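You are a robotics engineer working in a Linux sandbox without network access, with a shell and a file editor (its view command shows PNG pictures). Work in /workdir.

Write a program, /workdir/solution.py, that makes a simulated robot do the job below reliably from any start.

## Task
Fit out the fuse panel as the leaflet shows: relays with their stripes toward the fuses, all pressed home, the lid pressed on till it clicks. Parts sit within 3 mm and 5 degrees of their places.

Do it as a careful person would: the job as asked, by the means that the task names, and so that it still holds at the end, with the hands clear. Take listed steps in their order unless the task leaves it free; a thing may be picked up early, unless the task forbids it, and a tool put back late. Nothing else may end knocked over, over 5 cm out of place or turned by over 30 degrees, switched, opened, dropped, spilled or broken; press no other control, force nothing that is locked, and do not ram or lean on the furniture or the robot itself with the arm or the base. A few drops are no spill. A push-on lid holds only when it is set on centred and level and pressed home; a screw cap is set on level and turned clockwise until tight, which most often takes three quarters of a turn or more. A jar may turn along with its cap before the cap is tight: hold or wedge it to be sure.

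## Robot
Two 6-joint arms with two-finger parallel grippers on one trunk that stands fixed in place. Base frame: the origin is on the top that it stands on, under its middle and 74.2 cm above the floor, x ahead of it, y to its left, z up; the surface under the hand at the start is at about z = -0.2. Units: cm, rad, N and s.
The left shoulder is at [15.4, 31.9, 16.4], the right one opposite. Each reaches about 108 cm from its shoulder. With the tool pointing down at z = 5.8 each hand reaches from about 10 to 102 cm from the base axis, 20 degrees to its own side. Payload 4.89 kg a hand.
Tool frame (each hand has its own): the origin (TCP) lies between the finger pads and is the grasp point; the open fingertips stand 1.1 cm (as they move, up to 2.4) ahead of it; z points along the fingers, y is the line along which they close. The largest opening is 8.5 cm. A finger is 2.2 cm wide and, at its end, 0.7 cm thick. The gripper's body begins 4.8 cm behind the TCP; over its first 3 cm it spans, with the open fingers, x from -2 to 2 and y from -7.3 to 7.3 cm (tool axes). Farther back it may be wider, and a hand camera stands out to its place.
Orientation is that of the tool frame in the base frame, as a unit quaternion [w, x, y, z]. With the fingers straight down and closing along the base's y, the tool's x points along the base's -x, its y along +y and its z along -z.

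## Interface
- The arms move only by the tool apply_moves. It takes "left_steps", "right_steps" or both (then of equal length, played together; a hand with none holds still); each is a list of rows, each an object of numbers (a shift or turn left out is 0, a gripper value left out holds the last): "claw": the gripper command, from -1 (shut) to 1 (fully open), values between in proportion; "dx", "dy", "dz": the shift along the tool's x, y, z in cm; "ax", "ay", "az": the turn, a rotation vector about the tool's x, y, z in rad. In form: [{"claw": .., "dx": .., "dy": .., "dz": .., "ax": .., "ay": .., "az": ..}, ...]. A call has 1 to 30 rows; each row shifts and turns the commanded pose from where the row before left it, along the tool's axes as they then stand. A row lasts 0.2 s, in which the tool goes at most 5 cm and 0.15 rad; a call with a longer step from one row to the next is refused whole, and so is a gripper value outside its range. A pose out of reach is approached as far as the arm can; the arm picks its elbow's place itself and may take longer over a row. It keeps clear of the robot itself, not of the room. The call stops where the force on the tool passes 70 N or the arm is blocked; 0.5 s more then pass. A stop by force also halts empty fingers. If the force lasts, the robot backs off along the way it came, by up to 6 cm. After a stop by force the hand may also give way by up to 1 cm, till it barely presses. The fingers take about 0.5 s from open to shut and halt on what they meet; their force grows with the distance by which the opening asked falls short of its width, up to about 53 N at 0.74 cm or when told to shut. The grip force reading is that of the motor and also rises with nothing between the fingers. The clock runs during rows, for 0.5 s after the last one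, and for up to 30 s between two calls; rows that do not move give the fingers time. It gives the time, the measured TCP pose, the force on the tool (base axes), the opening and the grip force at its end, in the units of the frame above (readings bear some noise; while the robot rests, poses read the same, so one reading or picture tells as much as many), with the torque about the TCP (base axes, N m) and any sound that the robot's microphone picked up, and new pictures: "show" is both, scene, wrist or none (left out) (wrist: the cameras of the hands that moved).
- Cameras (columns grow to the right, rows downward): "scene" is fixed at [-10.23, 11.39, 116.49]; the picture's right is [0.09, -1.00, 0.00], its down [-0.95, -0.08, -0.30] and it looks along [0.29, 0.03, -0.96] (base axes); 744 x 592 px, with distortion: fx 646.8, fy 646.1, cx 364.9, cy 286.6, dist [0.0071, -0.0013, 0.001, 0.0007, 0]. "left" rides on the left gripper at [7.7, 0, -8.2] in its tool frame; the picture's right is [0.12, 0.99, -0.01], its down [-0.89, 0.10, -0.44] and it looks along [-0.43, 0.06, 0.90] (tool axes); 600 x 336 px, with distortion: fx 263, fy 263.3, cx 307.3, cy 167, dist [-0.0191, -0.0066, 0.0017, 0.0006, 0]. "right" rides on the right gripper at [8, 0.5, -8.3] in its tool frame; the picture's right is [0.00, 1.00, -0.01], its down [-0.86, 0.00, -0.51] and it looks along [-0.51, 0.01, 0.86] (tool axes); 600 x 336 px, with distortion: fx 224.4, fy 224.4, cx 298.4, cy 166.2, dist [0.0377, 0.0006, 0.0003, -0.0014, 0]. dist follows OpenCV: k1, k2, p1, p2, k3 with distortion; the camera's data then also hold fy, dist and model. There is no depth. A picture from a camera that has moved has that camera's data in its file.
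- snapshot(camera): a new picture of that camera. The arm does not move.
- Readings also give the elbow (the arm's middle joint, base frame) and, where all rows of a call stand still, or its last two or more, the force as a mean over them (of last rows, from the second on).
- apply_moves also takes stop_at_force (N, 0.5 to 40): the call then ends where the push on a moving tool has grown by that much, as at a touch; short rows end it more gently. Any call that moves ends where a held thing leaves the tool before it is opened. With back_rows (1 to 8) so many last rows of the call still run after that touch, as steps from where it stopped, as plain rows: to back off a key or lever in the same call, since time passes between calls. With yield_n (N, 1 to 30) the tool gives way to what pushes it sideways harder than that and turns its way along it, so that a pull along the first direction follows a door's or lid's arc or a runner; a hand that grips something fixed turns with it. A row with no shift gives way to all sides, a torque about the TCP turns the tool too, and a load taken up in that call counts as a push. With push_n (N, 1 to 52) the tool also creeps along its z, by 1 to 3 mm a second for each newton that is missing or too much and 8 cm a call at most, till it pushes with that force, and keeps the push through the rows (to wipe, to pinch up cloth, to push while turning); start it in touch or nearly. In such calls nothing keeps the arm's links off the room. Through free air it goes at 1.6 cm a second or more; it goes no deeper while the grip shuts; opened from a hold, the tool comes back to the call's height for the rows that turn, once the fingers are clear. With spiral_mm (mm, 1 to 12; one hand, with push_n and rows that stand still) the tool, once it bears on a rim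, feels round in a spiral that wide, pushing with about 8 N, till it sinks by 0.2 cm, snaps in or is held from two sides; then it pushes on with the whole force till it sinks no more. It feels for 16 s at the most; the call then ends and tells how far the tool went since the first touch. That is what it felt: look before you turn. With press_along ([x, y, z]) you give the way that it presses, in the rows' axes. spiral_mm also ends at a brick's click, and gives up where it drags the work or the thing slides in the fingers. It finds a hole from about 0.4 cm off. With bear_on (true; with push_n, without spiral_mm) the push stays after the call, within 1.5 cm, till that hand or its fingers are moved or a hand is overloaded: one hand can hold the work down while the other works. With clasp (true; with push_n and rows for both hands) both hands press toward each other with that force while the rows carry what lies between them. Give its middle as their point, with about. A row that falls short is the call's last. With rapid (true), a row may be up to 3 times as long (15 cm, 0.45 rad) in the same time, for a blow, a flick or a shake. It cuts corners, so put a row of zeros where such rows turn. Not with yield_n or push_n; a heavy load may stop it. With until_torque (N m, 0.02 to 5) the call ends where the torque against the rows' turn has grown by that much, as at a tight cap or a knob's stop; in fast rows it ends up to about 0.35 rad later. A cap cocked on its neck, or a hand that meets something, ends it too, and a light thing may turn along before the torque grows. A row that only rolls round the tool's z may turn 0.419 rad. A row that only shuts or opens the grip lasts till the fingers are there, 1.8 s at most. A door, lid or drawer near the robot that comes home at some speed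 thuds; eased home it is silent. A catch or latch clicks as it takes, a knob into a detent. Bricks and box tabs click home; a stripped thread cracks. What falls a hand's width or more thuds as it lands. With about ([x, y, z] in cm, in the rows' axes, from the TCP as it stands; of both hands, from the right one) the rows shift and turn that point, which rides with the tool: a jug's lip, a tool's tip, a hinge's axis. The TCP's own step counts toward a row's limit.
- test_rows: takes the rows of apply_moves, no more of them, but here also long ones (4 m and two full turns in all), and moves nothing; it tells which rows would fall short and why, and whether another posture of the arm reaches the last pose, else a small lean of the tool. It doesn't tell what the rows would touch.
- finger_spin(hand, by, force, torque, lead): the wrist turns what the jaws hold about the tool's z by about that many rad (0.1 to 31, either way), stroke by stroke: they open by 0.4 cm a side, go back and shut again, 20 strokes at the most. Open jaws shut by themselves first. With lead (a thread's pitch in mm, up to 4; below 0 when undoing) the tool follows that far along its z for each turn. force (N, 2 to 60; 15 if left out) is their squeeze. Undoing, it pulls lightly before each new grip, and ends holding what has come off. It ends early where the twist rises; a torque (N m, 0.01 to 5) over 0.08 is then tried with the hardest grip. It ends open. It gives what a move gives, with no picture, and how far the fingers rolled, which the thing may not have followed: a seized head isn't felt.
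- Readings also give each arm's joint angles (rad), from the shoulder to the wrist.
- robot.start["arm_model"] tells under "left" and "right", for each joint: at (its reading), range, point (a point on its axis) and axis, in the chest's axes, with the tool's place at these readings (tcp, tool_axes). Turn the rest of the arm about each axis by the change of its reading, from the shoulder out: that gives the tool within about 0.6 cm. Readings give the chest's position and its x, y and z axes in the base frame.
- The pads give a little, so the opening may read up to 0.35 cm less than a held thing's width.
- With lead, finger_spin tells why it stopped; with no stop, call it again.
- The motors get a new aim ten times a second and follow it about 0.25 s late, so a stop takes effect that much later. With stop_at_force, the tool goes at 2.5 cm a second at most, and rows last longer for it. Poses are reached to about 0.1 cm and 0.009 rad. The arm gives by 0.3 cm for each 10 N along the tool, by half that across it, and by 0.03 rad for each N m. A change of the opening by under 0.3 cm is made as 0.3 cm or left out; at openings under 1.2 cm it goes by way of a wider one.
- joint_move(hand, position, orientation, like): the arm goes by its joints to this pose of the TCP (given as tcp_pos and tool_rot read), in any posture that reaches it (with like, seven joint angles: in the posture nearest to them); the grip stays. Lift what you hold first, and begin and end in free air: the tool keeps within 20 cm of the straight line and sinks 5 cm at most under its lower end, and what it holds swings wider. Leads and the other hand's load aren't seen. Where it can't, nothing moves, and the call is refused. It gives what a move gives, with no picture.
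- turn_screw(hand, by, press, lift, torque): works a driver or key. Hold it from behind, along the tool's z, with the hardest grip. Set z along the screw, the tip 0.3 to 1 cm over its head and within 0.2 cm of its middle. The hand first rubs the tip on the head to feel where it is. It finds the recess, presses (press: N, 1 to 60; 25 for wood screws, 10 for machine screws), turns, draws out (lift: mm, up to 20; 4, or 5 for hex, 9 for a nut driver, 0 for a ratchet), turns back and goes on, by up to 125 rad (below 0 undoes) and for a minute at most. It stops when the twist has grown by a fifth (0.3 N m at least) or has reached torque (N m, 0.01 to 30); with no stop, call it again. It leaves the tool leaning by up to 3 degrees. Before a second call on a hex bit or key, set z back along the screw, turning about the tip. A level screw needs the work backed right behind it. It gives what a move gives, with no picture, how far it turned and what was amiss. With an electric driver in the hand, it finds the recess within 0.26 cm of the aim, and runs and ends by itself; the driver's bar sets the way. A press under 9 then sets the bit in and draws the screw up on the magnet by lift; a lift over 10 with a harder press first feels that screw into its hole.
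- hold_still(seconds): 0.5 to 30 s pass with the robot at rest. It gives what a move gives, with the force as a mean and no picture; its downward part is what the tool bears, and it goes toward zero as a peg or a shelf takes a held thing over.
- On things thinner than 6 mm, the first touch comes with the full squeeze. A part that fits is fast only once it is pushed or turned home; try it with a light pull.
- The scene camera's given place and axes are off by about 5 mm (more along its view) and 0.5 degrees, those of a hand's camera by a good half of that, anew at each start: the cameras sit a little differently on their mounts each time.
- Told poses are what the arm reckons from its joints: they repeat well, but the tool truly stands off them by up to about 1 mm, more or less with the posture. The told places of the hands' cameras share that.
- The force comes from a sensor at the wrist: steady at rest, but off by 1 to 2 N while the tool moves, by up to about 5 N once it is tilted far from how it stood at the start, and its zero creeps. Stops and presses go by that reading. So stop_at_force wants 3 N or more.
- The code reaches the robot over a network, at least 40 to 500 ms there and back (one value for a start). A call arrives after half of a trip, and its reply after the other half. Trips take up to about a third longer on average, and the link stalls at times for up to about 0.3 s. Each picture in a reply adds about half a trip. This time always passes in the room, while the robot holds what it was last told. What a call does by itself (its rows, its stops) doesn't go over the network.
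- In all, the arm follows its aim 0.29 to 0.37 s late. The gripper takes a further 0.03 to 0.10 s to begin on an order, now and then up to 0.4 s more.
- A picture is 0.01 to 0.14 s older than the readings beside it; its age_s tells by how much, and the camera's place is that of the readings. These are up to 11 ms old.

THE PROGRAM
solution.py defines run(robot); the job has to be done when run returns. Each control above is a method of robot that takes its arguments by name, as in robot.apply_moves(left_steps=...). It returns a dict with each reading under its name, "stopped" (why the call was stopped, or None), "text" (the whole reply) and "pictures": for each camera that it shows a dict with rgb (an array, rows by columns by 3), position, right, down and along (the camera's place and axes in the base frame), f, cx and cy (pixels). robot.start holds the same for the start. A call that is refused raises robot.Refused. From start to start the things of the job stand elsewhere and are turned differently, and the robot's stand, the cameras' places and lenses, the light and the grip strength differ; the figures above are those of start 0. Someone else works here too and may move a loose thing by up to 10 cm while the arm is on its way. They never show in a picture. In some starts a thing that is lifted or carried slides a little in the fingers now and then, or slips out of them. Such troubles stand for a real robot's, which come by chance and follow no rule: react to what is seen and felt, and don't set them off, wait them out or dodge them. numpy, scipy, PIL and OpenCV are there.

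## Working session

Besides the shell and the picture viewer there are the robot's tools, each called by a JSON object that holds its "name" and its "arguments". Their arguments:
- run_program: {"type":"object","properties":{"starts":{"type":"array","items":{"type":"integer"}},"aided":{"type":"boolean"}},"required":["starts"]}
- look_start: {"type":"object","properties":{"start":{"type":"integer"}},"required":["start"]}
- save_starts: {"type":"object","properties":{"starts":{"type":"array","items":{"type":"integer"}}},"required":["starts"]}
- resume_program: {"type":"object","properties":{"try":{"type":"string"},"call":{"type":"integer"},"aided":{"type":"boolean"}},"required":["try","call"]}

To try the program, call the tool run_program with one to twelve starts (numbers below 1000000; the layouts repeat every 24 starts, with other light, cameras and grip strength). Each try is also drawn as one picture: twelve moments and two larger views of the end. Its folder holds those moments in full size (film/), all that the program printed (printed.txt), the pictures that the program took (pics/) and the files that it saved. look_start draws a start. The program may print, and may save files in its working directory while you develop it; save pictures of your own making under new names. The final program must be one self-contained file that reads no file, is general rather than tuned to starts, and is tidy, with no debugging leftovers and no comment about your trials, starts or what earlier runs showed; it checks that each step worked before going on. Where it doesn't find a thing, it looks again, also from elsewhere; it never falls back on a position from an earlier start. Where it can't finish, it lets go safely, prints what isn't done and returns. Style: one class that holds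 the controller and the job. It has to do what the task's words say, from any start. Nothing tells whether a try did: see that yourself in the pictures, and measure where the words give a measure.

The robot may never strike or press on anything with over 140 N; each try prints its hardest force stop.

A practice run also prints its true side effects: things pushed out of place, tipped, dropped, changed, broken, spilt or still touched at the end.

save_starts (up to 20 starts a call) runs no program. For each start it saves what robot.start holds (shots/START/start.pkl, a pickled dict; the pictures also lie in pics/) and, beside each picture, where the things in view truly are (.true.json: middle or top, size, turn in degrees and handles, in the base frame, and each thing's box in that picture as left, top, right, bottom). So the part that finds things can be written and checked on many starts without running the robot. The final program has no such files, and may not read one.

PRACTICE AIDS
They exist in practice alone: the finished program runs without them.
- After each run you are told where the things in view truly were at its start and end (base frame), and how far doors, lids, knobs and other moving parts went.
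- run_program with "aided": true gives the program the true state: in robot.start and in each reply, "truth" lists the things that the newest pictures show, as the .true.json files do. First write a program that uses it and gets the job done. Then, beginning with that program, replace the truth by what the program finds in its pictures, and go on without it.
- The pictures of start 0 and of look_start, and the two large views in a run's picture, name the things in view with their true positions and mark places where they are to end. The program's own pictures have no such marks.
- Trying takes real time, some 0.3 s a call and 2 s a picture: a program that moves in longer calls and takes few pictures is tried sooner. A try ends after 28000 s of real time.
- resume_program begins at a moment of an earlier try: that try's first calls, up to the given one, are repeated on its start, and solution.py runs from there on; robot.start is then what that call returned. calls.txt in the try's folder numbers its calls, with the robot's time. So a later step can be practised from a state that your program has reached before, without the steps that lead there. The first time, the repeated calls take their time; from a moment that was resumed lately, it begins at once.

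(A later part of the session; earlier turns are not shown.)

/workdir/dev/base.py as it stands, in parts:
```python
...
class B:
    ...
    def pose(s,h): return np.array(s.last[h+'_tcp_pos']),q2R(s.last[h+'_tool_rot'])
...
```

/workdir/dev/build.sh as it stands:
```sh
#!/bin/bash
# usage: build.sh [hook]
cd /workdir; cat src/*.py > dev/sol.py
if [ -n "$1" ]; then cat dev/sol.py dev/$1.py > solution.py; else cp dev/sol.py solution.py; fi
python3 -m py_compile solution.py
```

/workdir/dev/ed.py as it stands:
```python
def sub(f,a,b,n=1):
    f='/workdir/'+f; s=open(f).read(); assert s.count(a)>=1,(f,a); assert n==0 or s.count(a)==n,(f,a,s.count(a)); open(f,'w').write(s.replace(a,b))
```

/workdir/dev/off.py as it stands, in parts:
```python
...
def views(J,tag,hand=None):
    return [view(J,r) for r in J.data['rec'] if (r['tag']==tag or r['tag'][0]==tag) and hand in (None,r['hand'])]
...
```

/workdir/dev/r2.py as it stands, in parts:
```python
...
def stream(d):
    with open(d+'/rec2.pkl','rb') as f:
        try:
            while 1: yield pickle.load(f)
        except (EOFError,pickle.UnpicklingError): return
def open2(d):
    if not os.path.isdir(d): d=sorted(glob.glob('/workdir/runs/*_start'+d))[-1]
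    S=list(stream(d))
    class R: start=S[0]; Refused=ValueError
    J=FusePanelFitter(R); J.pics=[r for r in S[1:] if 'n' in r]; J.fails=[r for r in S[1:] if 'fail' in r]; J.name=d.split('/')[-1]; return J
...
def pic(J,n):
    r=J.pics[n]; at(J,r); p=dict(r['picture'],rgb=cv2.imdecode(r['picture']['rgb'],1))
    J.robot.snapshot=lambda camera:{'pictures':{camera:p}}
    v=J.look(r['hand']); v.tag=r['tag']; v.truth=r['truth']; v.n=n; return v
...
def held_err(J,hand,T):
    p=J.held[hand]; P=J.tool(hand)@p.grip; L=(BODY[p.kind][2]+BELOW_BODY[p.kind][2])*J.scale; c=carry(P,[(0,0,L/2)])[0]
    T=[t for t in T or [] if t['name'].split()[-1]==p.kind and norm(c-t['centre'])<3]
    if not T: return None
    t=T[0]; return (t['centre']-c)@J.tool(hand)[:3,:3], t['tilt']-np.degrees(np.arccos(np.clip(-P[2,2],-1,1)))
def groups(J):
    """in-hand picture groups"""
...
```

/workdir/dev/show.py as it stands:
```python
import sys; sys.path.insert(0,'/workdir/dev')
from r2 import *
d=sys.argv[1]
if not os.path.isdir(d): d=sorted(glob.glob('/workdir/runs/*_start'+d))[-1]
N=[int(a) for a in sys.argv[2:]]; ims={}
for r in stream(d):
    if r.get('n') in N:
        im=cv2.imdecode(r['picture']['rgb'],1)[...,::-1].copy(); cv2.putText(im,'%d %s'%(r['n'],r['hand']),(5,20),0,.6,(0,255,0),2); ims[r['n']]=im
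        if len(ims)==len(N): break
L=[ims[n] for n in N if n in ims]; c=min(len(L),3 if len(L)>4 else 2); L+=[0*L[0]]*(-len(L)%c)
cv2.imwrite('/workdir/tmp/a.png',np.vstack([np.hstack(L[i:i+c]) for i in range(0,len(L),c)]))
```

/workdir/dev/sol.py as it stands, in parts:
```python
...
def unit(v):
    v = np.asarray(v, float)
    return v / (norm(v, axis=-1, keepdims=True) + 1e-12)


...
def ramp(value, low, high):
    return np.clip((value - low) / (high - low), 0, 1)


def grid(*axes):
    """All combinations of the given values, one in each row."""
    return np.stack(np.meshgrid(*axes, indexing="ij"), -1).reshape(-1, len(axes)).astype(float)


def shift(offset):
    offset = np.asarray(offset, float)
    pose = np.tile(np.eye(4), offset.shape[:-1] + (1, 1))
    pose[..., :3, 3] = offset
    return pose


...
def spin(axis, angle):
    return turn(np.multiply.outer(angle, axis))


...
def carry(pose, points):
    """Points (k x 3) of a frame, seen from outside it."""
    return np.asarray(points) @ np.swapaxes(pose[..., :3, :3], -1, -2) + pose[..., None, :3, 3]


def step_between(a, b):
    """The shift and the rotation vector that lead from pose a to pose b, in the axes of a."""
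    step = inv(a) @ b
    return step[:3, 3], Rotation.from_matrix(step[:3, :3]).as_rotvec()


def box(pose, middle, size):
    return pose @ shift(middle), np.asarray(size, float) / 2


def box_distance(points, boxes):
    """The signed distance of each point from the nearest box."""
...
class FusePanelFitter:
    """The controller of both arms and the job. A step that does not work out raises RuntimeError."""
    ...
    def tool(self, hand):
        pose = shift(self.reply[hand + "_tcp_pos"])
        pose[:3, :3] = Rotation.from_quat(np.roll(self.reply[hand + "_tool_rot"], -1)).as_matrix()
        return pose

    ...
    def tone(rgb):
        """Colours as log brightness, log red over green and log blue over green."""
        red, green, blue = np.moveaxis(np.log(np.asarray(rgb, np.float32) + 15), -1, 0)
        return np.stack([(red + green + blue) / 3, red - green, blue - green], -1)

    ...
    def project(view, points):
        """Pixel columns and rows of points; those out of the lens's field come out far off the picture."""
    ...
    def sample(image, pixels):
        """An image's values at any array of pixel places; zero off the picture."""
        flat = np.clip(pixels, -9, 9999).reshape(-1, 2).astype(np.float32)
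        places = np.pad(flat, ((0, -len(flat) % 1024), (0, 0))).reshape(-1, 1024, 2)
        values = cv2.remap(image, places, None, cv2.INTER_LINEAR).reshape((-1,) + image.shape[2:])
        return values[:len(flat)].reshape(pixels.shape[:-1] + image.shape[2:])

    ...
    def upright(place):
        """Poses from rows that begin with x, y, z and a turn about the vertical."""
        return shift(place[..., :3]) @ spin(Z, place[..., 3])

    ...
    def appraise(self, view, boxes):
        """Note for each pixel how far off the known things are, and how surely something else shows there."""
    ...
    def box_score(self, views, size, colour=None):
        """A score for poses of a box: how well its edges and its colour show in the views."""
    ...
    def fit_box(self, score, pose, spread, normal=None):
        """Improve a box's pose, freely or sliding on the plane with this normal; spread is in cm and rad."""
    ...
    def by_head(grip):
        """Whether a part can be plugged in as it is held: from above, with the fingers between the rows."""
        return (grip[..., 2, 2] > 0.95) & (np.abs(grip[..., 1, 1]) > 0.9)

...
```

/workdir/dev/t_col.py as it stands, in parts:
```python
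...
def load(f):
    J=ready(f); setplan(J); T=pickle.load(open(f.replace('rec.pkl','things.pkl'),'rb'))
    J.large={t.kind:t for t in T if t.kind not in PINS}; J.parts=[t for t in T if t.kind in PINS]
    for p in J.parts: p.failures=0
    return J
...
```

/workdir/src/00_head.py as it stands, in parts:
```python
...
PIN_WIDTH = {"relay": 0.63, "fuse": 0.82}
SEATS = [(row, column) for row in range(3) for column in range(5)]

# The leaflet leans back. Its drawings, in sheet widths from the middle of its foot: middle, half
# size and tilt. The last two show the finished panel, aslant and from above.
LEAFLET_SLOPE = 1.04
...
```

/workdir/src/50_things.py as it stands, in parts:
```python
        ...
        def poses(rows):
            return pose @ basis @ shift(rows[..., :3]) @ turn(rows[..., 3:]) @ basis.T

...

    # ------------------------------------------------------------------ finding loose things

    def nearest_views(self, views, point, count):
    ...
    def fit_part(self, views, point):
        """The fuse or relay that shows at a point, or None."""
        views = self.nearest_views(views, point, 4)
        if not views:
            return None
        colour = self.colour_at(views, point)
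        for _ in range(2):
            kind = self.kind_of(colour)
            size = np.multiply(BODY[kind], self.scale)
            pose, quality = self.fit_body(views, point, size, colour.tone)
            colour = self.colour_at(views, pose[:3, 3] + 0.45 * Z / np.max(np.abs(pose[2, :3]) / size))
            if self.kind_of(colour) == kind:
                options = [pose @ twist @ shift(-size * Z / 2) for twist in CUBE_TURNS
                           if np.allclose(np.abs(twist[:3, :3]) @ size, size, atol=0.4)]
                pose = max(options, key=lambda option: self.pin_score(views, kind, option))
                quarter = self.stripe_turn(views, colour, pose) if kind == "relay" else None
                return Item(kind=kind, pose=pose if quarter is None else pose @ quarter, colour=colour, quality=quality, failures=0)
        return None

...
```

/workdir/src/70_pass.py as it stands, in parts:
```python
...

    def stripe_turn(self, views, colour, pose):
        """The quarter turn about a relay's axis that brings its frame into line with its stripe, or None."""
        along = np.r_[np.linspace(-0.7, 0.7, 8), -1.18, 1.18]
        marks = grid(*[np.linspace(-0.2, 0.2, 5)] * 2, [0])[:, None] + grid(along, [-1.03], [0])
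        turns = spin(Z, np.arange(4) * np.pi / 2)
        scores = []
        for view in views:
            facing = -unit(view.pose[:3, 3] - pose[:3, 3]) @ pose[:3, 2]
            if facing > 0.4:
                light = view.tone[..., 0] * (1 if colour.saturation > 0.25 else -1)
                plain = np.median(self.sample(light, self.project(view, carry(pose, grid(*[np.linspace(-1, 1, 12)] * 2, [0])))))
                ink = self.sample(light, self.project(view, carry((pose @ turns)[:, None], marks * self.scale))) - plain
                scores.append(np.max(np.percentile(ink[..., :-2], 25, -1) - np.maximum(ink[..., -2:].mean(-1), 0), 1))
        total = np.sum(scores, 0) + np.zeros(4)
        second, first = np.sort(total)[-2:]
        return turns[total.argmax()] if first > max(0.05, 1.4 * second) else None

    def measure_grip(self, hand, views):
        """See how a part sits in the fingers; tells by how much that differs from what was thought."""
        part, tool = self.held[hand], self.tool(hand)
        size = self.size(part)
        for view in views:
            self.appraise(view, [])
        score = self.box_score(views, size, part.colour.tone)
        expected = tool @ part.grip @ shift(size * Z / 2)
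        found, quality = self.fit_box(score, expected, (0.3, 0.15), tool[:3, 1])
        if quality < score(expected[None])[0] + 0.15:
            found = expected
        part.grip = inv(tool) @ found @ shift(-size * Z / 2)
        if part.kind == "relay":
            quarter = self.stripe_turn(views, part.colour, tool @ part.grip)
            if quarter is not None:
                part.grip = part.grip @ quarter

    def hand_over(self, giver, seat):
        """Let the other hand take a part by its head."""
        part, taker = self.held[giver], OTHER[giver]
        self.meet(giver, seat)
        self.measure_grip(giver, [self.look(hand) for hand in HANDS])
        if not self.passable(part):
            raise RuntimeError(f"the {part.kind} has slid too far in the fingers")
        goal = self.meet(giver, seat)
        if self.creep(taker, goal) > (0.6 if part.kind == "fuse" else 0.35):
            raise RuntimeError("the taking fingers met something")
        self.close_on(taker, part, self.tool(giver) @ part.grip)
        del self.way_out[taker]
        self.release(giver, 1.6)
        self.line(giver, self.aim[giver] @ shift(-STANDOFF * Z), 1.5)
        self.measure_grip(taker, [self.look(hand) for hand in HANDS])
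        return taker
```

```bash
cd /workdir; for s in 24 38 44; do echo == $s; python3 dev/r2.py $s; done; cp tmp/a.png tmp/b.png; python3 dev/show.py 44 24 25 26 27 28 29 30 31 33
```

```text
== 24
 27 r -0.12 -0.00  0.08   0 |  29 r  0.00 -0.00 -0.07   0 |  31 r  0.08 -0.03 -0.15   0 | 
 35 r  0.12  0.00  0.09   0 |  37 r  0.08 -0.00 -0.01   0 |  39 r  0.09 -0.04 -0.07   0 | 
 43 r -0.12  0.03  0.09   0 |  45 r -0.05 -0.01 -0.09   0 |  47 r -0.05 -0.07 -0.07   0 | 
 51 r -0.06  0.20 -0.00   0 |  56 r  0.05  0.01  0.06   0 |  58 r  0.15 -0.02 -0.04   0 |  60 r  0.12  0.01  0.01   1 | 
 64 r  0.08  0.19  0.06   0 |  69 r  0.06  0.05  0.04   0 |  71 r  0.03 -0.05 -0.03   0 |  73 r  0.05  0.03  0.01   0 | 
 77 f  0.08  0.01  0.07   0 |  79 f  0.01  0.04 -0.08   0 |  81 f  0.03 -0.05 -0.09   0 | 
 85 f -0.04 -0.02  0.02   0 |  87 f -0.04 -0.00  0.06   0 |  89 f -0.04 -0.04  0.06   0 | 
 93 f  0.05  0.01  0.09   0 |  95 f -0.03  0.03 -0.04   0 |  97 f -0.01 -0.01  0.05   0 | 
101 f -0.09 -0.03 -0.08   0 | 103 f -0.02 -0.03  0.06   0 | 105 f  0.04  0.03  0.07   0 | 
109 f  0.04  0.01 -0.11   0 | 
113 f  0.02  0.01  0.04   0 | 115 f -0.02 -0.00  0.05   0 | 117 f -0.05 -0.03  0.05   0 | 
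121 f -0.07 -0.01  0.03   0 | 123 f  0.01  0.01  0.06   0 | 125 f -0.07  0.00  0.07   0 | 
129 f -0.02  0.02  0.04   0 | 131 f  0.02 -0.02  0.01   0 | 133 f -0.05  0.01 -0.01   0 | 
137 f  0.02 -0.02  0.03   0 | 139 f -0.00  0.05 -0.09   0 | 141 f -0.03  0.02  0.01   0 | 
149 f  0.04 -0.00 -0.01   0 | 151 f  0.01 -0.00 -0.04   0 | 153 f -0.00  0.05 -0.01   0 | 
== 38
 27 r -0.09  0.06  0.04   0 |  29 r -0.03  0.01 -0.10   0 |  31 r -0.05 -0.01 -0.07   0 | 
 35 r  0.01 -0.03 -0.03   0 |  37 r  0.04  0.07 -0.01   0 |  39 r  0.00  0.01 -0.07   0 | 
 43 r  0.12  0.04 -0.02   0 |  45 r  0.04  0.11 -0.06   0 |  47 r  0.02  0.06 -0.10   0 | 
 51 r  0.09  0.01  0.01   0 |  53 r -0.01  0.10  0.03   0 |  55 r  0.01  0.02 -0.04   0 | 
 83 f  0.09 -0.09  0.01   0 |  85 f -0.10  0.03 -0.10   0 |  87 f -0.11 -0.07 -0.07   2 | 
 94 f -0.04  0.02 -0.00   0 |  96 f -0.02  0.04 -0.05   0 |  98 f -0.09  0.02 -0.02   0 | 
102 f  0.04  0.01  0.41 -17 | 107 f -0.10 -0.02 -0.09   0 | 109 f  0.00  0.01 -0.05   0 | 111 f -0.01  0.01 -0.07   0 | 
121 f -0.02  0.01  0.01   0 | 123 f  0.03  0.04  0.06   0 | 125 f -0.15  0.09 -0.04   0 | 
129 f -0.08  0.06  0.08   0 | 131 f -0.06  0.00 -0.10   0 | 133 f -0.10  0.00 -0.13   0 | 
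137 f -0.06  0.00  0.06   0 | 139 f -0.01 -0.03 -0.12   0 | 141 f -0.06  0.01 -0.10   0 | 
145 f -0.01 -0.10 -0.02   0 | 147 f  0.08 -0.05 -0.02   0 | 149 f  0.08  0.00 -0.09   1 | 
150 f -0.25 -0.02  0.07 -14 | 
158 f  0.11 -0.02 -0.01   3 | 
171 f  0.05  0.01 -0.02   0 | 173 f  0.02  0.02  0.04   0 | 175 f  0.01  0.04  0.08   0 | 
179 f  0.03  0.09  0.04   0 | 181 f -0.02  0.05 -0.08   0 | 183 f -0.06  0.00 -0.05   0 | 
187 f  0.00 -0.00  0.04   0 | 189 f -0.00  0.03 -0.01   0 | 191 f  0.01  0.08 -0.04   0 | 
== 44
 27 r  0.21  0.03  0.30   3 |  29 r -0.06  0.17  0.27   3 |  31 r -0.05  0.06  0.38   3 | 
 32 r -0.08  0.09  0.33   2 | 
 34 r  0.39  0.08 -0.18  -6 | 
 39 r  0.16 -0.07  0.05   0 |  41 r  0.09 -0.01 -0.20   0 |  43 r  0.09  0.03 -0.20   0 | 
 47 r -0.05 -0.08 -0.17   0 |  49 r  0.00 -0.04 -0.02   1 |  51 r -0.06 -0.01 -0.05   1 | 
 55 r  0.20 -0.03  0.14   0 |  57 r -0.05  0.03 -0.04  -2 |  59 r  0.13 -0.09  0.06   3 | 
 63 r  0.02 -0.00  0.05   0 | 
 67 r  0.04  0.10  0.09   0 |  69 r -0.09  0.07  0.03   0 |  71 r -0.07  0.00  0.06   1 | 
 78 f  0.09 -0.08  0.11   0 |  80 f -0.02  0.02 -0.08   0 |  82 f -0.08 -0.01 -0.03   0 | 
 89 f  0.02 -0.06  0.11   0 |  91 f  0.03 -0.07 -0.01   0 |  93 f -0.06  0.07 -0.05   1 | 
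 97 f  0.03  0.08  0.14   0 |  99 f -0.02 -0.03 -0.04   0 | 101 f -0.10  0.02  0.02   0 | 
111 f  0.00 -0.00  0.03   0 | 113 f  0.00 -0.00 -0.00   0 | 115 f  0.00 -0.01 -0.05   1 | 
119 f -0.03  0.00  0.09   0 | 121 f -0.05  0.15  0.03   0 | 123 f -0.04  0.00  0.11   1 | 
127 f  0.00 -0.01  0.09   0 | 129 f  0.02  0.11 -0.04   0 | 131 f -0.10 -0.00  0.02   1 | 
155 f  0.04  0.06  0.03   0 | 157 f  0.05  0.09 -0.04   0 | 159 f -0.01  0.05 -0.05   1 | 
163 f  0.05 -0.01  0.15   0 | 165 f  0.01 -0.00 -0.04   0 | 167 f -0.01 -0.05  0.01   0 | 
```

View /workdir/tmp/a.png

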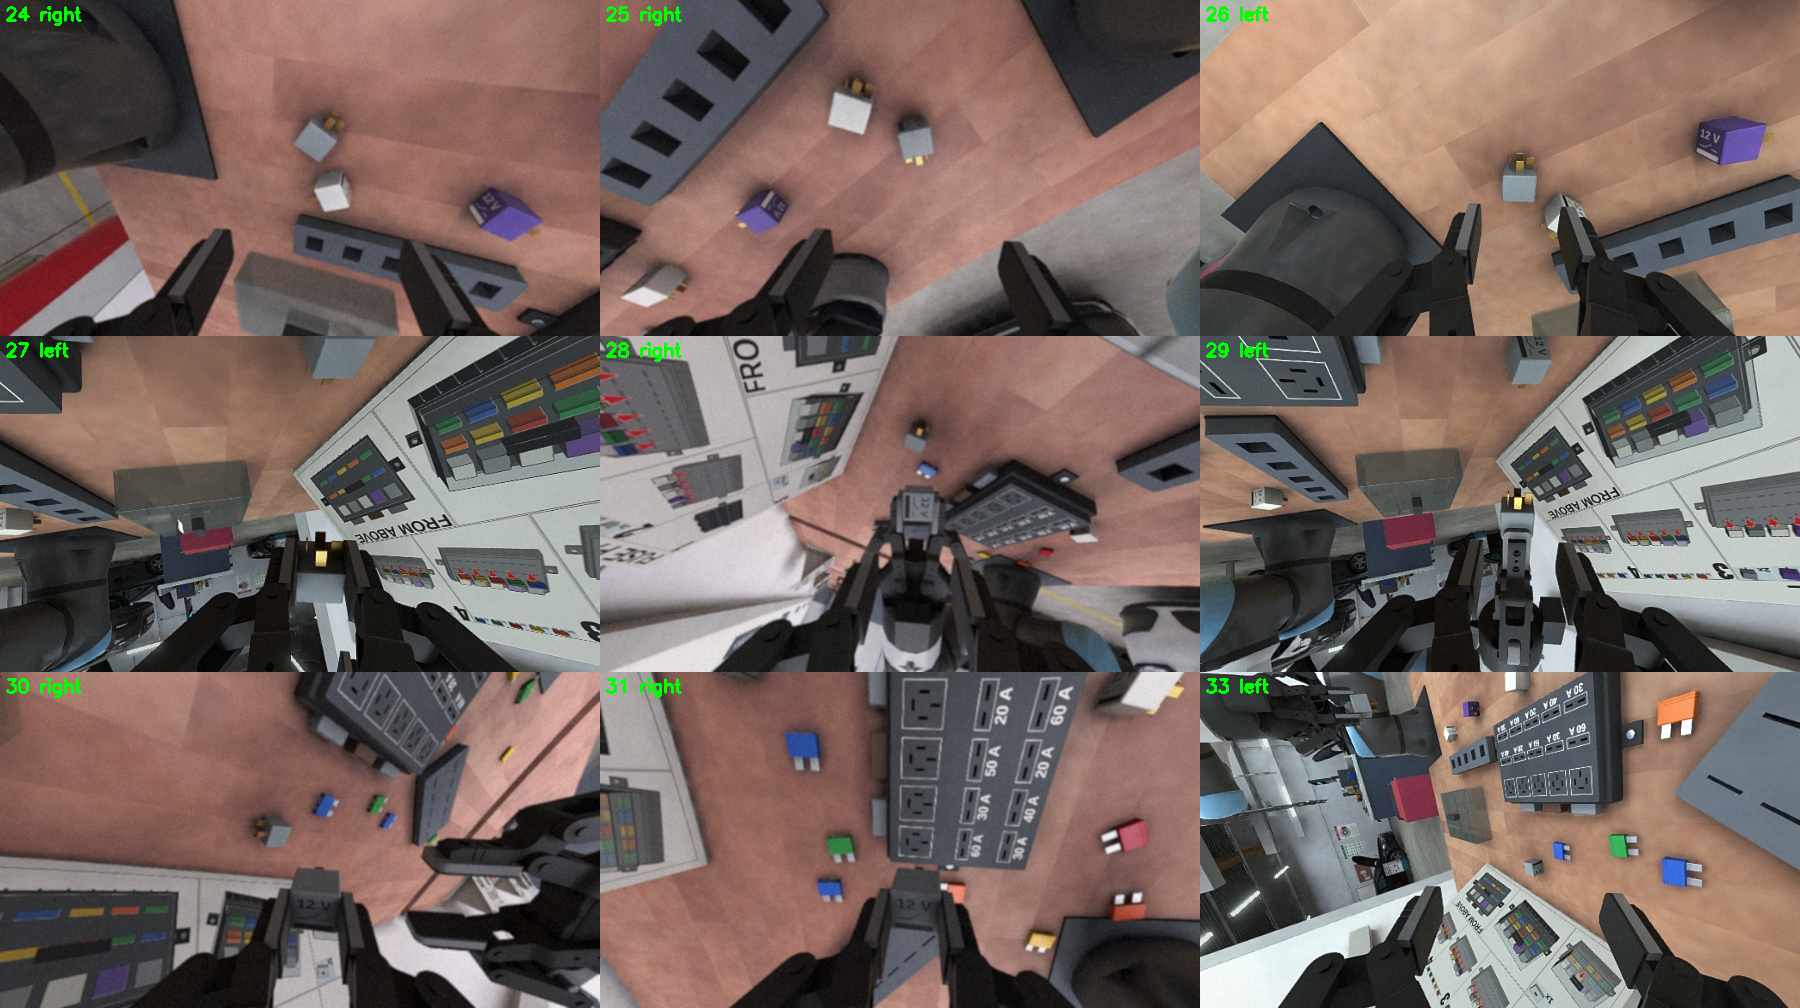

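```bash
cd /workdir; cat > dev/t_grip.py <<'E'
import sys; sys.path.insert(0,'/workdir/dev')
from r2 import *
np.set_printoptions(precision=2,suppress=True,linewidth=220)
out=[]
for d in sys.argv[2:]:
    J=open2(d)
    for h,g in groups(J)[:50]:
        V=[pic(J,n) for n in g]; T=sum([v.truth or [] for v in V],[]); e0=held_err(J,h,T); p=J.held[h]
        if e0 is None: continue
        typ='hover' if 'plug_in' in V[0].tag else 'taken' if J.by_head(p.grip) else 'offer'
        size=J.size(p); tool=J.tool(h)
        for v in V: J.appraise(v,[])
        sc=J.box_score(V,size,p.colour.tone); ex=tool@p.grip@shift(size*Z/2); f,q=J.fit_box(sc,ex,(0.3,0.15),tool[:3,1])
        dd,w=step_between(ex,f); p.grip=inv(tool)@f@shift(-size*Z/2); e1=held_err(J,h,T)
        out.append((J.name,g[0],p.kind,typ,norm(e0[0][::2]),norm(e1[0][::2]),norm(w),q,q-sc(ex[None])[0]))
pickle.dump(out,open('/workdir/tmp/grip%s.pkl'%sys.argv[1],'wb'))
E
cat > dev/t_grip_sum.py <<'E'
import pickle,numpy as np
np.set_printoptions(precision=2,suppress=True,linewidth=220)
O=sum([pickle.load(open('/workdir/tmp/grip%d.pkl'%i,'rb')) for i in (0,1)],[])
for k in ('relay','fuse'):
  for t in ('offer','taken','hover'):
    A=np.array([o[4:] for o in O if o[2:4]==(k,t)]); P=lambda i:np.percentile(A[:,i],(50,90,100))
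    print(k,t,len(A),'e0',P(0),'e1',P(1),'rot',P(2),'q',np.percentile(A[:,3],(0,10,50)),'gain',P(4))
for o in O:
    if o[4]>.28: print(o[:4],np.array(o[4:]))
E
(OMP_NUM_THREADS=1 python3 dev/t_grip.py 0 runs/014_start25 runs/015_start24 runs/015_start26 runs/015_start32 & OMP_NUM_THREADS=1 python3 dev/t_grip.py 1 runs/015_start37 runs/015_start38 runs/015_start44 runs/015_start46; wait); python3 dev/t_grip_sum.py
```

```text
relay offer 41 e0 [0.1  0.19 0.37] e1 [0.08 0.26 0.99] rot [0.06 0.13 0.51] q [0.33 0.44 0.55] gain [0.07 0.14 0.2 ]
relay taken 39 e0 [0.09 0.16 0.28] e1 [0.11 0.27 0.68] rot [0.06 0.15 0.19] q [0.37 0.42 0.51] gain [0.04 0.08 0.11]
relay hover 43 e0 [0.12 0.23 0.43] e1 [0.23 0.42 0.5 ] rot [0.12 0.19 0.24] q [0.25 0.41 0.54] gain [0.08 0.22 0.29]
fuse offer 76 e0 [0.07 0.14 0.41] e1 [0.12 0.26 0.39] rot [0.1  0.24 0.34] q [0.59 0.65 0.79] gain [0.05 0.12 0.34]
fuse taken 75 e0 [0.06 0.09 0.14] e1 [0.09 0.17 0.26] rot [0.04 0.2  0.26] q [0.62 0.68 0.74] gain [0.04 0.07 0.12]
fuse hover 79 e0 [0.07 0.12 0.56] e1 [0.21 0.48 0.82] rot [0.09 0.27 0.54] q [0.59 0.65 0.72] gain [0.07 0.13 0.4 ]
('015_start32', 116, 'fuse', 'hover') [0.56 0.17 0.41 0.74 0.4 ]
('015_start38', 102, 'fuse', 'offer') [0.41 0.04 0.33 0.75 0.23]
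('015_start44', 27, 'relay', 'offer') [0.37 0.14 0.06 0.35 0.06]
('015_start44', 29, 'relay', 'taken') [0.28 0.13 0.08 0.41 0.04]
('015_start44', 31, 'relay', 'hover') [0.38 0.34 0.04 0.48 0.09]
('015_start44', 32, 'relay', 'hover') [0.34 0.39 0.18 0.47 0.15]
('015_start44', 34, 'relay', 'hover') [0.43 0.5  0.14 0.25 0.  ]
('015_start46', 43, 'relay', 'offer') [0.29 0.11 0.14 0.55 0.16]
('015_start46', 110, 'fuse', 'offer') [0.29 0.09 0.08 0.7  0.34]
```

View /workdir/tmp/b.png

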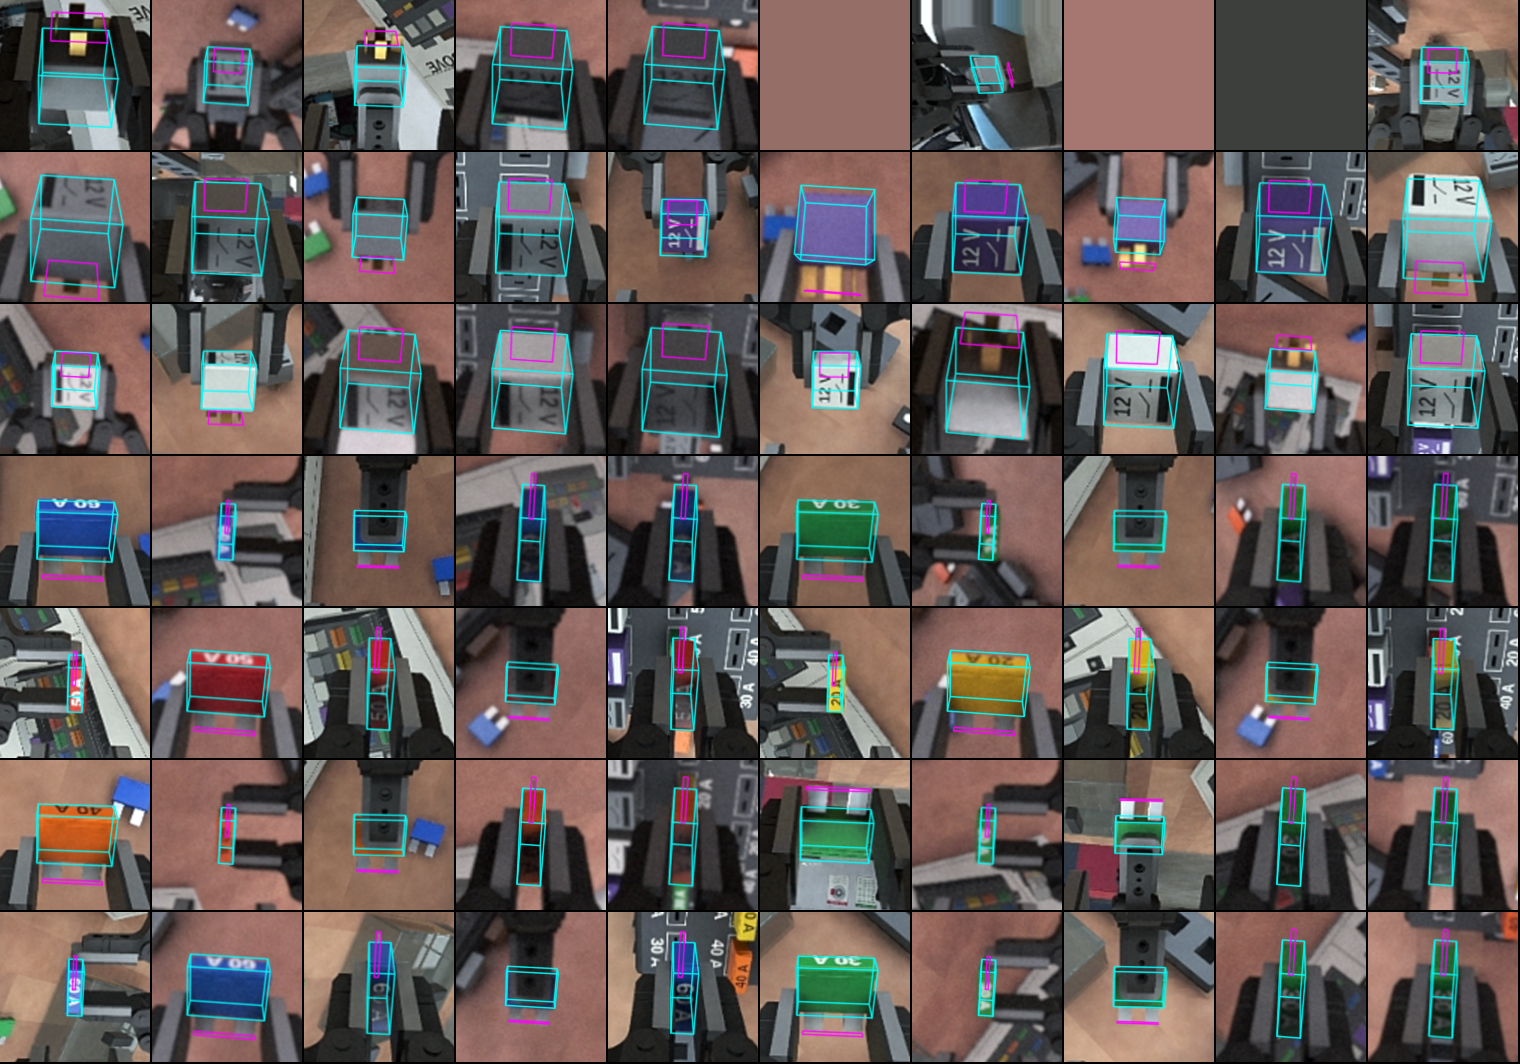

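```bash
cd /workdir; cat > dev/t_head.py <<'E'
import sys; sys.path.insert(0,'/workdir/dev')
from r2 import *
out=[];ims=[];acc=[]
for d in ['runs/014_start25']+['runs/015_start%s'%s for s in '24 26 32 37 38 44 46'.split()]:
    J=open2(d)
    for h,g in groups(J)[:24]:
        if J.pics[g[0]]['state']['held'][h].kind!='relay': continue
        V=[pic(J,n) for n in g]; p=J.held[h]; P=J.tool(h)@p.grip
        if d.endswith('44') and 28<g[0]<36: P=P@spin(Z,np.pi/2)
        for v in V:
            facing=-unit(v.pose[:3,3]-P[:3,3])@P[:3,2]
            if facing>.3:
                G=grid(np.linspace(-1.75,1.75,71),np.linspace(-1.75,1.75,71),[0]); im=J.sample(v.picture['rgb'],J.project(v,carry(P,G*J.scale))).reshape(71,71,3)
                ims.append(im[...,::-1]); t=np.log(im.mean(-1)+15.); t=(t-np.median(t[12:-12,12:-12]))/t[12:-12,12:-12].std()*(1 if p.colour.saturation>.25 else -1)
                if facing>.6 and v.hand!=h: acc.append(t)
        out.append((J.name,g[0],J.scale,p.colour,P,[Item(pose=v.pose,tone=v.tone[...,:1].astype(np.float16),picture={k:x for k,x in v.picture.items() if k!='rgb'}) for v in V]))
pickle.dump(out,open('tmp/heads.pkl','wb'))
ims=ims[:160]; ims+=[0*ims[0]]*(-len(ims)%16); M=np.vstack([np.hstack(ims[i:i+16]) for i in range(0,len(ims),16)])
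A=cv2.resize(np.uint8(np.clip(60+70*np.median(acc,0),0,255)),(len(M),len(M)),interpolation=cv2.INTER_NEAREST)
cv2.imwrite('tmp/a.png',np.hstack([M,np.dstack([A]*3)]))
E
python3 dev/t_head.py
```

```text
(no output)
```

View /workdir/tmp/a.png

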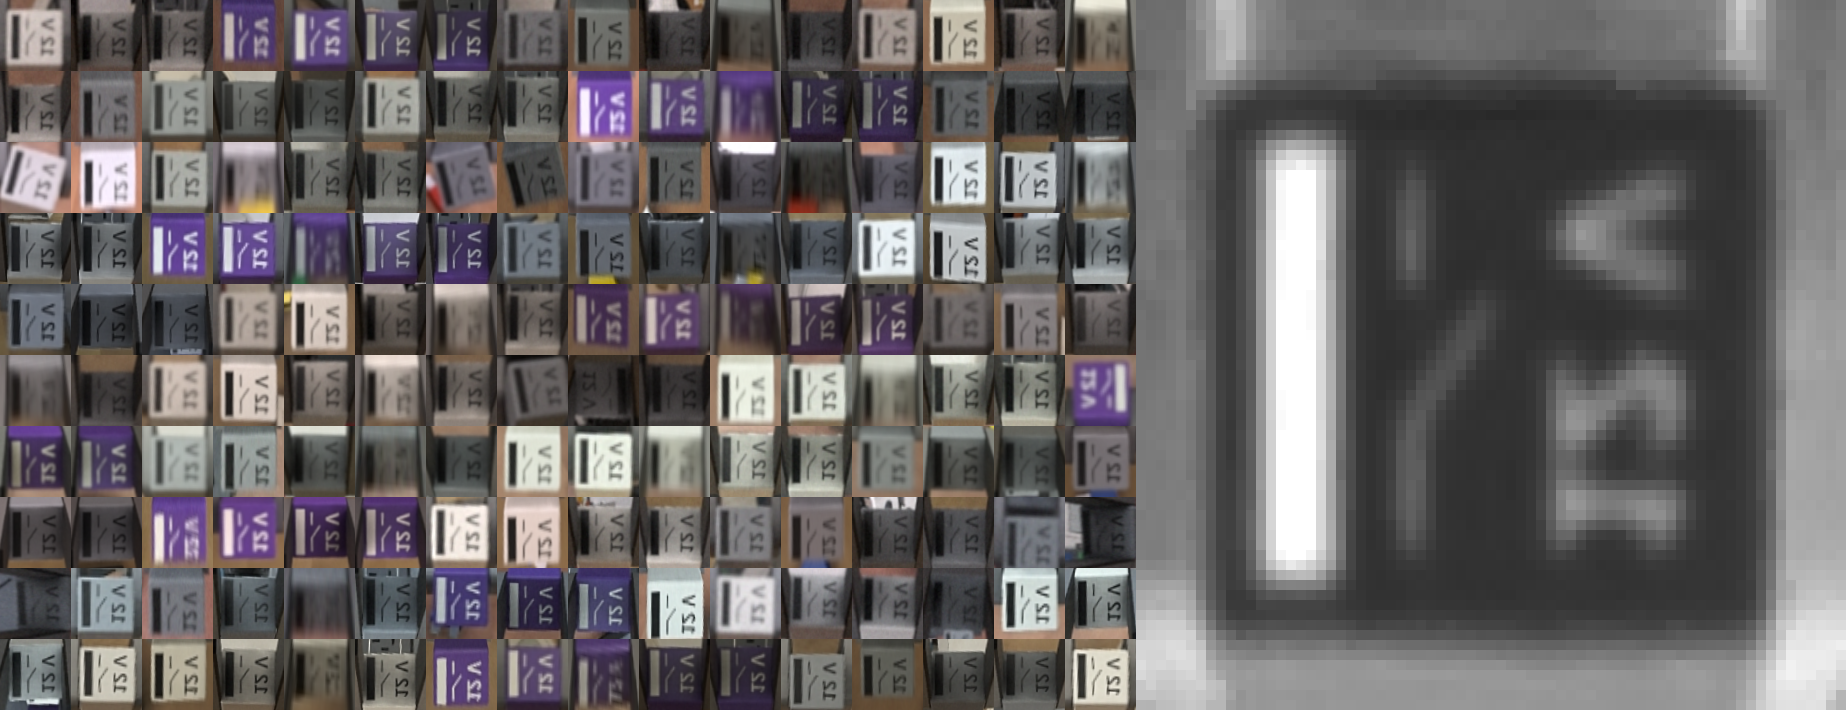

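```bash
cd /workdir; cat dev/ed.py; python3 - <<'E'
import re
p='/workdir/src/70_pass.py'; s=open(p).read()
a=s.index('    def stripe_turn'); b=s.index('    def hand_over')
s=s[:a]+'''    def measure_grip(self, hand, views):
        """How a part sits in the fingers. It takes clear signs in the pictures to overrule what was thought."""
        part, tool = self.held[hand], self.tool(hand)
        size, pose = self.size(part), tool @ part.grip
        for view in views:
            self.appraise(view, [])
        shape, printed = self.box_score(views, size, part.colour.tone), self.print_score(views, part.kind, part.colour, pose)
        to_head = shift(-size * Z / 2)
        expected = self.by_stripe(printed, pose) @ inv(to_head)

        def score(poses):
            moved = norm((poses - expected)[:, :3, 3] @ tool[:3, :3] * (1, 2, 1), axis=1)
            turned = norm((poses - expected)[:, :3, :3], axis=(1, 2))
            return shape(poses) + PW * printed(poses @ to_head) - LAM * np.hypot(moved, RW * turned)
        slid = self.fit_box(score, expected, (0.35, 0.2), tool[:3, 1])[0]
        return inv(tool) @ self.fit_box(score, slid, (0.1, 0.1))[0] @ to_head

'''+s[b:]
open(p,'w').write(s)
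p='/workdir/src/50_things.py'; s=open(p).read()
s=s.replace('''    # ------------------------------------------------------------------ finding loose things
''','''    def print_score(self, views, kind, colour, near):
        """A score for poses of a relay near a given one: how well the print on its head matches the views."""
        points = grid(*[np.linspace(-1.3, 1.3, 17)] * 2, [0])
        ink = np.max([weight * ramp(box_distance(points, [box(np.eye(4), y * Y, (width, height, 1))]), 0.1, -0.1)
                      for y, width, height, weight in RELAY_PRINT], 0)
        ink = unit(ink - ink.mean()) * (1 if colour.saturation > 0.25 else -1)
        weights = [(kind == "relay") * ramp(unit(near[:3, 3] - view.pose[:3, 3]) @ near[:3, 2], 0.3, 0.7) for view in views]

        def score(poses):
            total = np.zeros(poses.shape[:-2])
            for view, weight in zip(views, weights):
                if weight:
                    light = self.sample(view.tone[..., 0], self.project(view, carry(poses, points * self.scale)))
                    total += weight * unit(light - light.mean(-1, keepdims=True)) @ ink
            return total / max(sum(weights), 0.5)
        return score

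    @staticmethod
    def by_stripe(printed, pose):
        """A part's pose, turned by quarters about its axis where its print clearly asks for that."""
        nudges = grid(*[np.linspace(-0.45, 0.45, 7)] * 2, [0], np.linspace(-0.3, 0.3, 5))
        turned = pose @ spin(Z, np.arange(4) * np.pi / 2)
        matches = printed(turned[:, None] @ shift(nudges[:, :3]) @ spin(Z, nudges[:, 3])).max(1)
        return turned[matches.argmax() if matches.max() > 0.6 else 0]

    # ------------------------------------------------------------------ finding loose things
''')
s=s.replace('''                quarter = self.stripe_turn(views, colour, pose) if kind == "relay" else None
                return Item(kind=kind, pose=pose if quarter is None else pose @ quarter, colour=colour, quality=quality, failures=0)''','''                pose = self.by_stripe(self.print_score(views, kind, colour, pose), pose)
                return Item(kind=kind, pose=pose, colour=colour, quality=quality, failures=0)''')
open(p,'w').write(s)
p='/workdir/src/00_head.py'; s=open(p).read()
s=s.replace('''SEATS = [''','''RELAY_PRINT = ((-0.97, 2.28, 0.43, 1), (-0.4, 1.8, 0.1, 0.25), (0.65, 1.8, 0.7, 0.3))  # y, width, height, ink
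PW, LAM, RW = 0.5, 0.2, 1.2
SEATS = [''')
open(p,'w').write(s)
E
dev/build.sh log
cat > dev/t_head2.py <<'E'
import sys; sys.path.insert(0,'/workdir/dev')
from r2 import *
np.set_printoptions(precision=2,suppress=True,linewidth=220)
class R: start=next(stream('/workdir/runs/015_start24')); Refused=ValueError
J=FusePanelFitter(R); M=[]; rnd=np.random.default_rng(0)
for name,n,J.scale,col,P,V in pickle.load(open('tmp/heads.pkl','rb')):
    for v in V: v.tone=v.tone.astype(np.float32)
    P=P@shift(rnd.normal(size=3)*float(sys.argv[1]))
    nudges = grid(*[np.linspace(-0.45, 0.45, 7)] * 2, [0], np.linspace(-0.3, 0.3, 5))
    m=J.print_score(V,'relay',col,P)((P@spin(Z,np.arange(4)*np.pi/2))[:,None]@J.upright(nudges)).max(1); M.append(m)
    if m[0]-m[1:].max()<.12: print(name,n,m)
M=np.sort(M); print(np.percentile(M[:,3],(0,10,50,90)),np.percentile(M[:,2],(10,50,90,100)))
E
python3 dev/t_head2.py 0; python3 dev/t_head2.py 0.2
```

```text
def sub(f,a,b,n=1):
    f='/workdir/'+f; s=open(f).read(); assert s.count(a)>=1,(f,a); assert n==0 or s.count(a)==n,(f,a,s.count(a)); open(f,'w').write(s.replace(a,b))
014_start25 61 [ 0.61  0.18  0.55 -0.06]
014_start25 63 [0.7  0.06 0.59 0.15]
015_start32 70 [0.22 0.1  0.74 0.14]
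015_start37 35 [0.39 0.21 0.85 0.31]
015_start37 45 [0.69 0.28 0.6  0.03]
015_start37 63 [0.7  0.12 0.58 0.14]
015_start37 64 [0. 0. 0. 0.]
015_start44 27 [0.67 0.1  0.13 0.66]
015_start44 29 [0.49 0.33 0.21 0.46]
015_start44 31 [0.3  0.59 0.29 0.57]
015_start44 32 [0. 0. 0. 0.]
015_start44 34 [0. 0. 0. 0.]
015_start44 63 [0.73 0.09 0.63 0.22]
[0.   0.65 0.78 0.88] [0.19 0.37 0.52 0.66]
014_start25 31 [ 0.69 -0.    0.58  0.15]
014_start25 47 [0.73 0.13 0.62 0.16]
014_start25 63 [ 0.68 -0.01  0.6   0.2 ]
015_start26 37 [0.38 0.12 0.25 0.55]
015_start32 37 [0.53 0.06 0.2  0.53]
015_start32 50 [ 0.6   0.27  0.55 -0.05]
015_start32 56 [ 0.72  0.09  0.6  -0.04]
015_start32 68 [0.4  0.44 0.18 0.03]
015_start32 70 [0.52 0.02 0.74 0.12]
015_start37 35 [0.34 0.12 0.87 0.32]
015_start37 37 [0.52 0.41 0.24 0.34]
015_start37 64 [0. 0. 0. 0.]
015_start44 29 [0.45 0.27 0.2  0.45]
015_start44 31 [-0.06  0.59  0.26  0.58]
015_start44 32 [0. 0. 0. 0.]
015_start44 34 [0. 0. 0. 0.]
[0.   0.59 0.76 0.88] [0.17 0.35 0.58 0.62]
```

```bash
cd /workdir; python3 - <<'E'
import sys; sys.path.insert(0,'dev')
from ed import sub
sub('src/00_head.py','''RELAY_PRINT = ((-0.97, 2.28, 0.43, 1), (-0.4, 1.8, 0.1, 0.25), (0.65, 1.8, 0.7, 0.3))  # y, width, height, ink
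''','')
sub('src/00_head.py','''
# The leaflet leans back.''','''
# The strokes printed on a relay's head, as two ends and a thickness: stripe, switch symbol, "12 V".
RELAY_PRINT = ((-0.95, -0.97, 0.95, -0.97, 0.43), (-0.9, -0.4, -0.35, -0.4, 0.02), (0.9, -0.4, 0.3, -0.4, 0.02),
               (0.3, -0.4, -0.3, 0, 0.02), (0.7, 0.35, 0.7, 0.95, 0.14), (0.05, 0.37, 0.4, 0.37, 0.12),
               (0.4, 0.4, 0.08, 0.8, 0.12), (0.1, 0.92, 0.38, 0.92, 0.1), (-0.62, 0.35, -0.4, 0.95, 0.1),
               (-0.62, 0.35, -0.86, 0.95, 0.1))

# The leaflet leans back.''')
s=open('src/50_things.py').read()
a=s.index('        points = grid(*[np.linspace(-1.3, 1.3, 17)]'); b=s.index('    # ------------------------------------------------------------------ finding loose')
s=s[:a]+'''        points = grid(*[np.linspace(-1.32, 1.32, 23)] * 2, [0])
        ink = np.max([ramp(norm(points[:, None, :2] - np.linspace(ends[:2], ends[2:], 30), axis=-1).min(1) - thickness / 2, 0.1, -0.1)
                      for *ends, thickness in RELAY_PRINT], 0) * (1 if colour.saturation > 0.25 else -1)
        zones = [np.digitize(points[:, 1], (-0.95, -0.55, 0.15)) == zone for zone in range(4)]
        weights = [(kind == "relay") * ramp(unit(near[:3, 3] - view.pose[:3, 3]) @ near[:3, 2], 0.3, 0.7) for view in views]

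        def pattern(values):
            return np.concatenate([unit(values[..., zone] - values[..., zone].mean(-1, keepdims=True)) / 2 for zone in zones], -1)

        def score(poses):
            total = np.zeros(poses.shape[:-2])
            for view, weight in zip(views, weights):
                if weight:
                    total += weight * pattern(self.sample(view.tone[..., 0], self.project(view, carry(poses, points * self.scale)))) @ pattern(ink)
            return total / max(sum(weights), 0.5)
        return score

    @staticmethod
    def by_stripe(printed, pose):
        """A part's pose, turned by quarters about its axis where its print clearly asks for that."""
        nudges = grid(*[np.linspace(-0.48, 0.48, 9)] * 2, [0], np.linspace(-0.28, 0.28, 5))
        turned = pose @ spin(Z, np.arange(4) * np.pi / 2)
        matches = printed(turned[:, None] @ shift(nudges[:, :3]) @ spin(Z, nudges[:, 3])).max(1)
        return turned[matches.argmax() if matches.max() > 0.55 else 0]

'''+s[b:]
open('src/50_things.py','w').write(s)
sub('dev/t_head2.py','grid(*[np.linspace(-0.45, 0.45, 7)] * 2, [0], np.linspace(-0.3, 0.3, 5))','grid(*[np.linspace(-0.48, 0.48, 9)] * 2, [0], np.linspace(-0.28, 0.28, 5))')
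E
dev/build.sh log; time python3 dev/t_head2.py 0; python3 dev/t_head2.py 0.2
```

```text
015_start32 70 [0.23 0.11 0.6  0.12]
015_start37 35 [0.46 0.31 0.84 0.29]
015_start37 45 [0.53 0.16 0.43 0.1 ]
015_start37 64 [0. 0. 0. 0.]
015_start44 27 [0.5  0.12 0.16 0.41]
015_start44 29 [0.43 0.38 0.21 0.46]
015_start44 31 [0.33 0.46 0.14 0.4 ]
015_start44 32 [0. 0. 0. 0.]
015_start44 34 [0. 0. 0. 0.]
015_start44 63 [0.55 0.07 0.48 0.16]
[0.   0.55 0.71 0.82] [0.22 0.35 0.43 0.48]
014_start25 37 [0.44 0.36 0.38 0.34]
015_start24 47 [0.45 0.18 0.35 0.14]
015_start24 71 [0.53 0.17 0.44 0.15]
015_start26 71 [0.47 0.29 0.42 0.2 ]
015_start32 68 [0.11 0.25 0.26 0.16]
015_start32 70 [0.33 0.05 0.57 0.12]
015_start37 35 [0.47 0.31 0.82 0.28]
015_start37 64 [0. 0. 0. 0.]
015_start38 29 [0.37 0.23 0.37 0.3 ]
015_start38 53 [0.54 0.11 0.43 0.06]
015_start44 29 [0.45 0.33 0.28 0.47]
015_start44 31 [0.09 0.47 0.13 0.43]
015_start44 32 [0. 0. 0. 0.]
015_start44 34 [0. 0. 0. 0.]
015_start44 55 [0.21 0.01 0.04 0.11]
[0.   0.5  0.68 0.81] [0.18 0.34 0.42 0.47]
real	0m7.667s
user	0m6.729s
sys	0m1.379s
```

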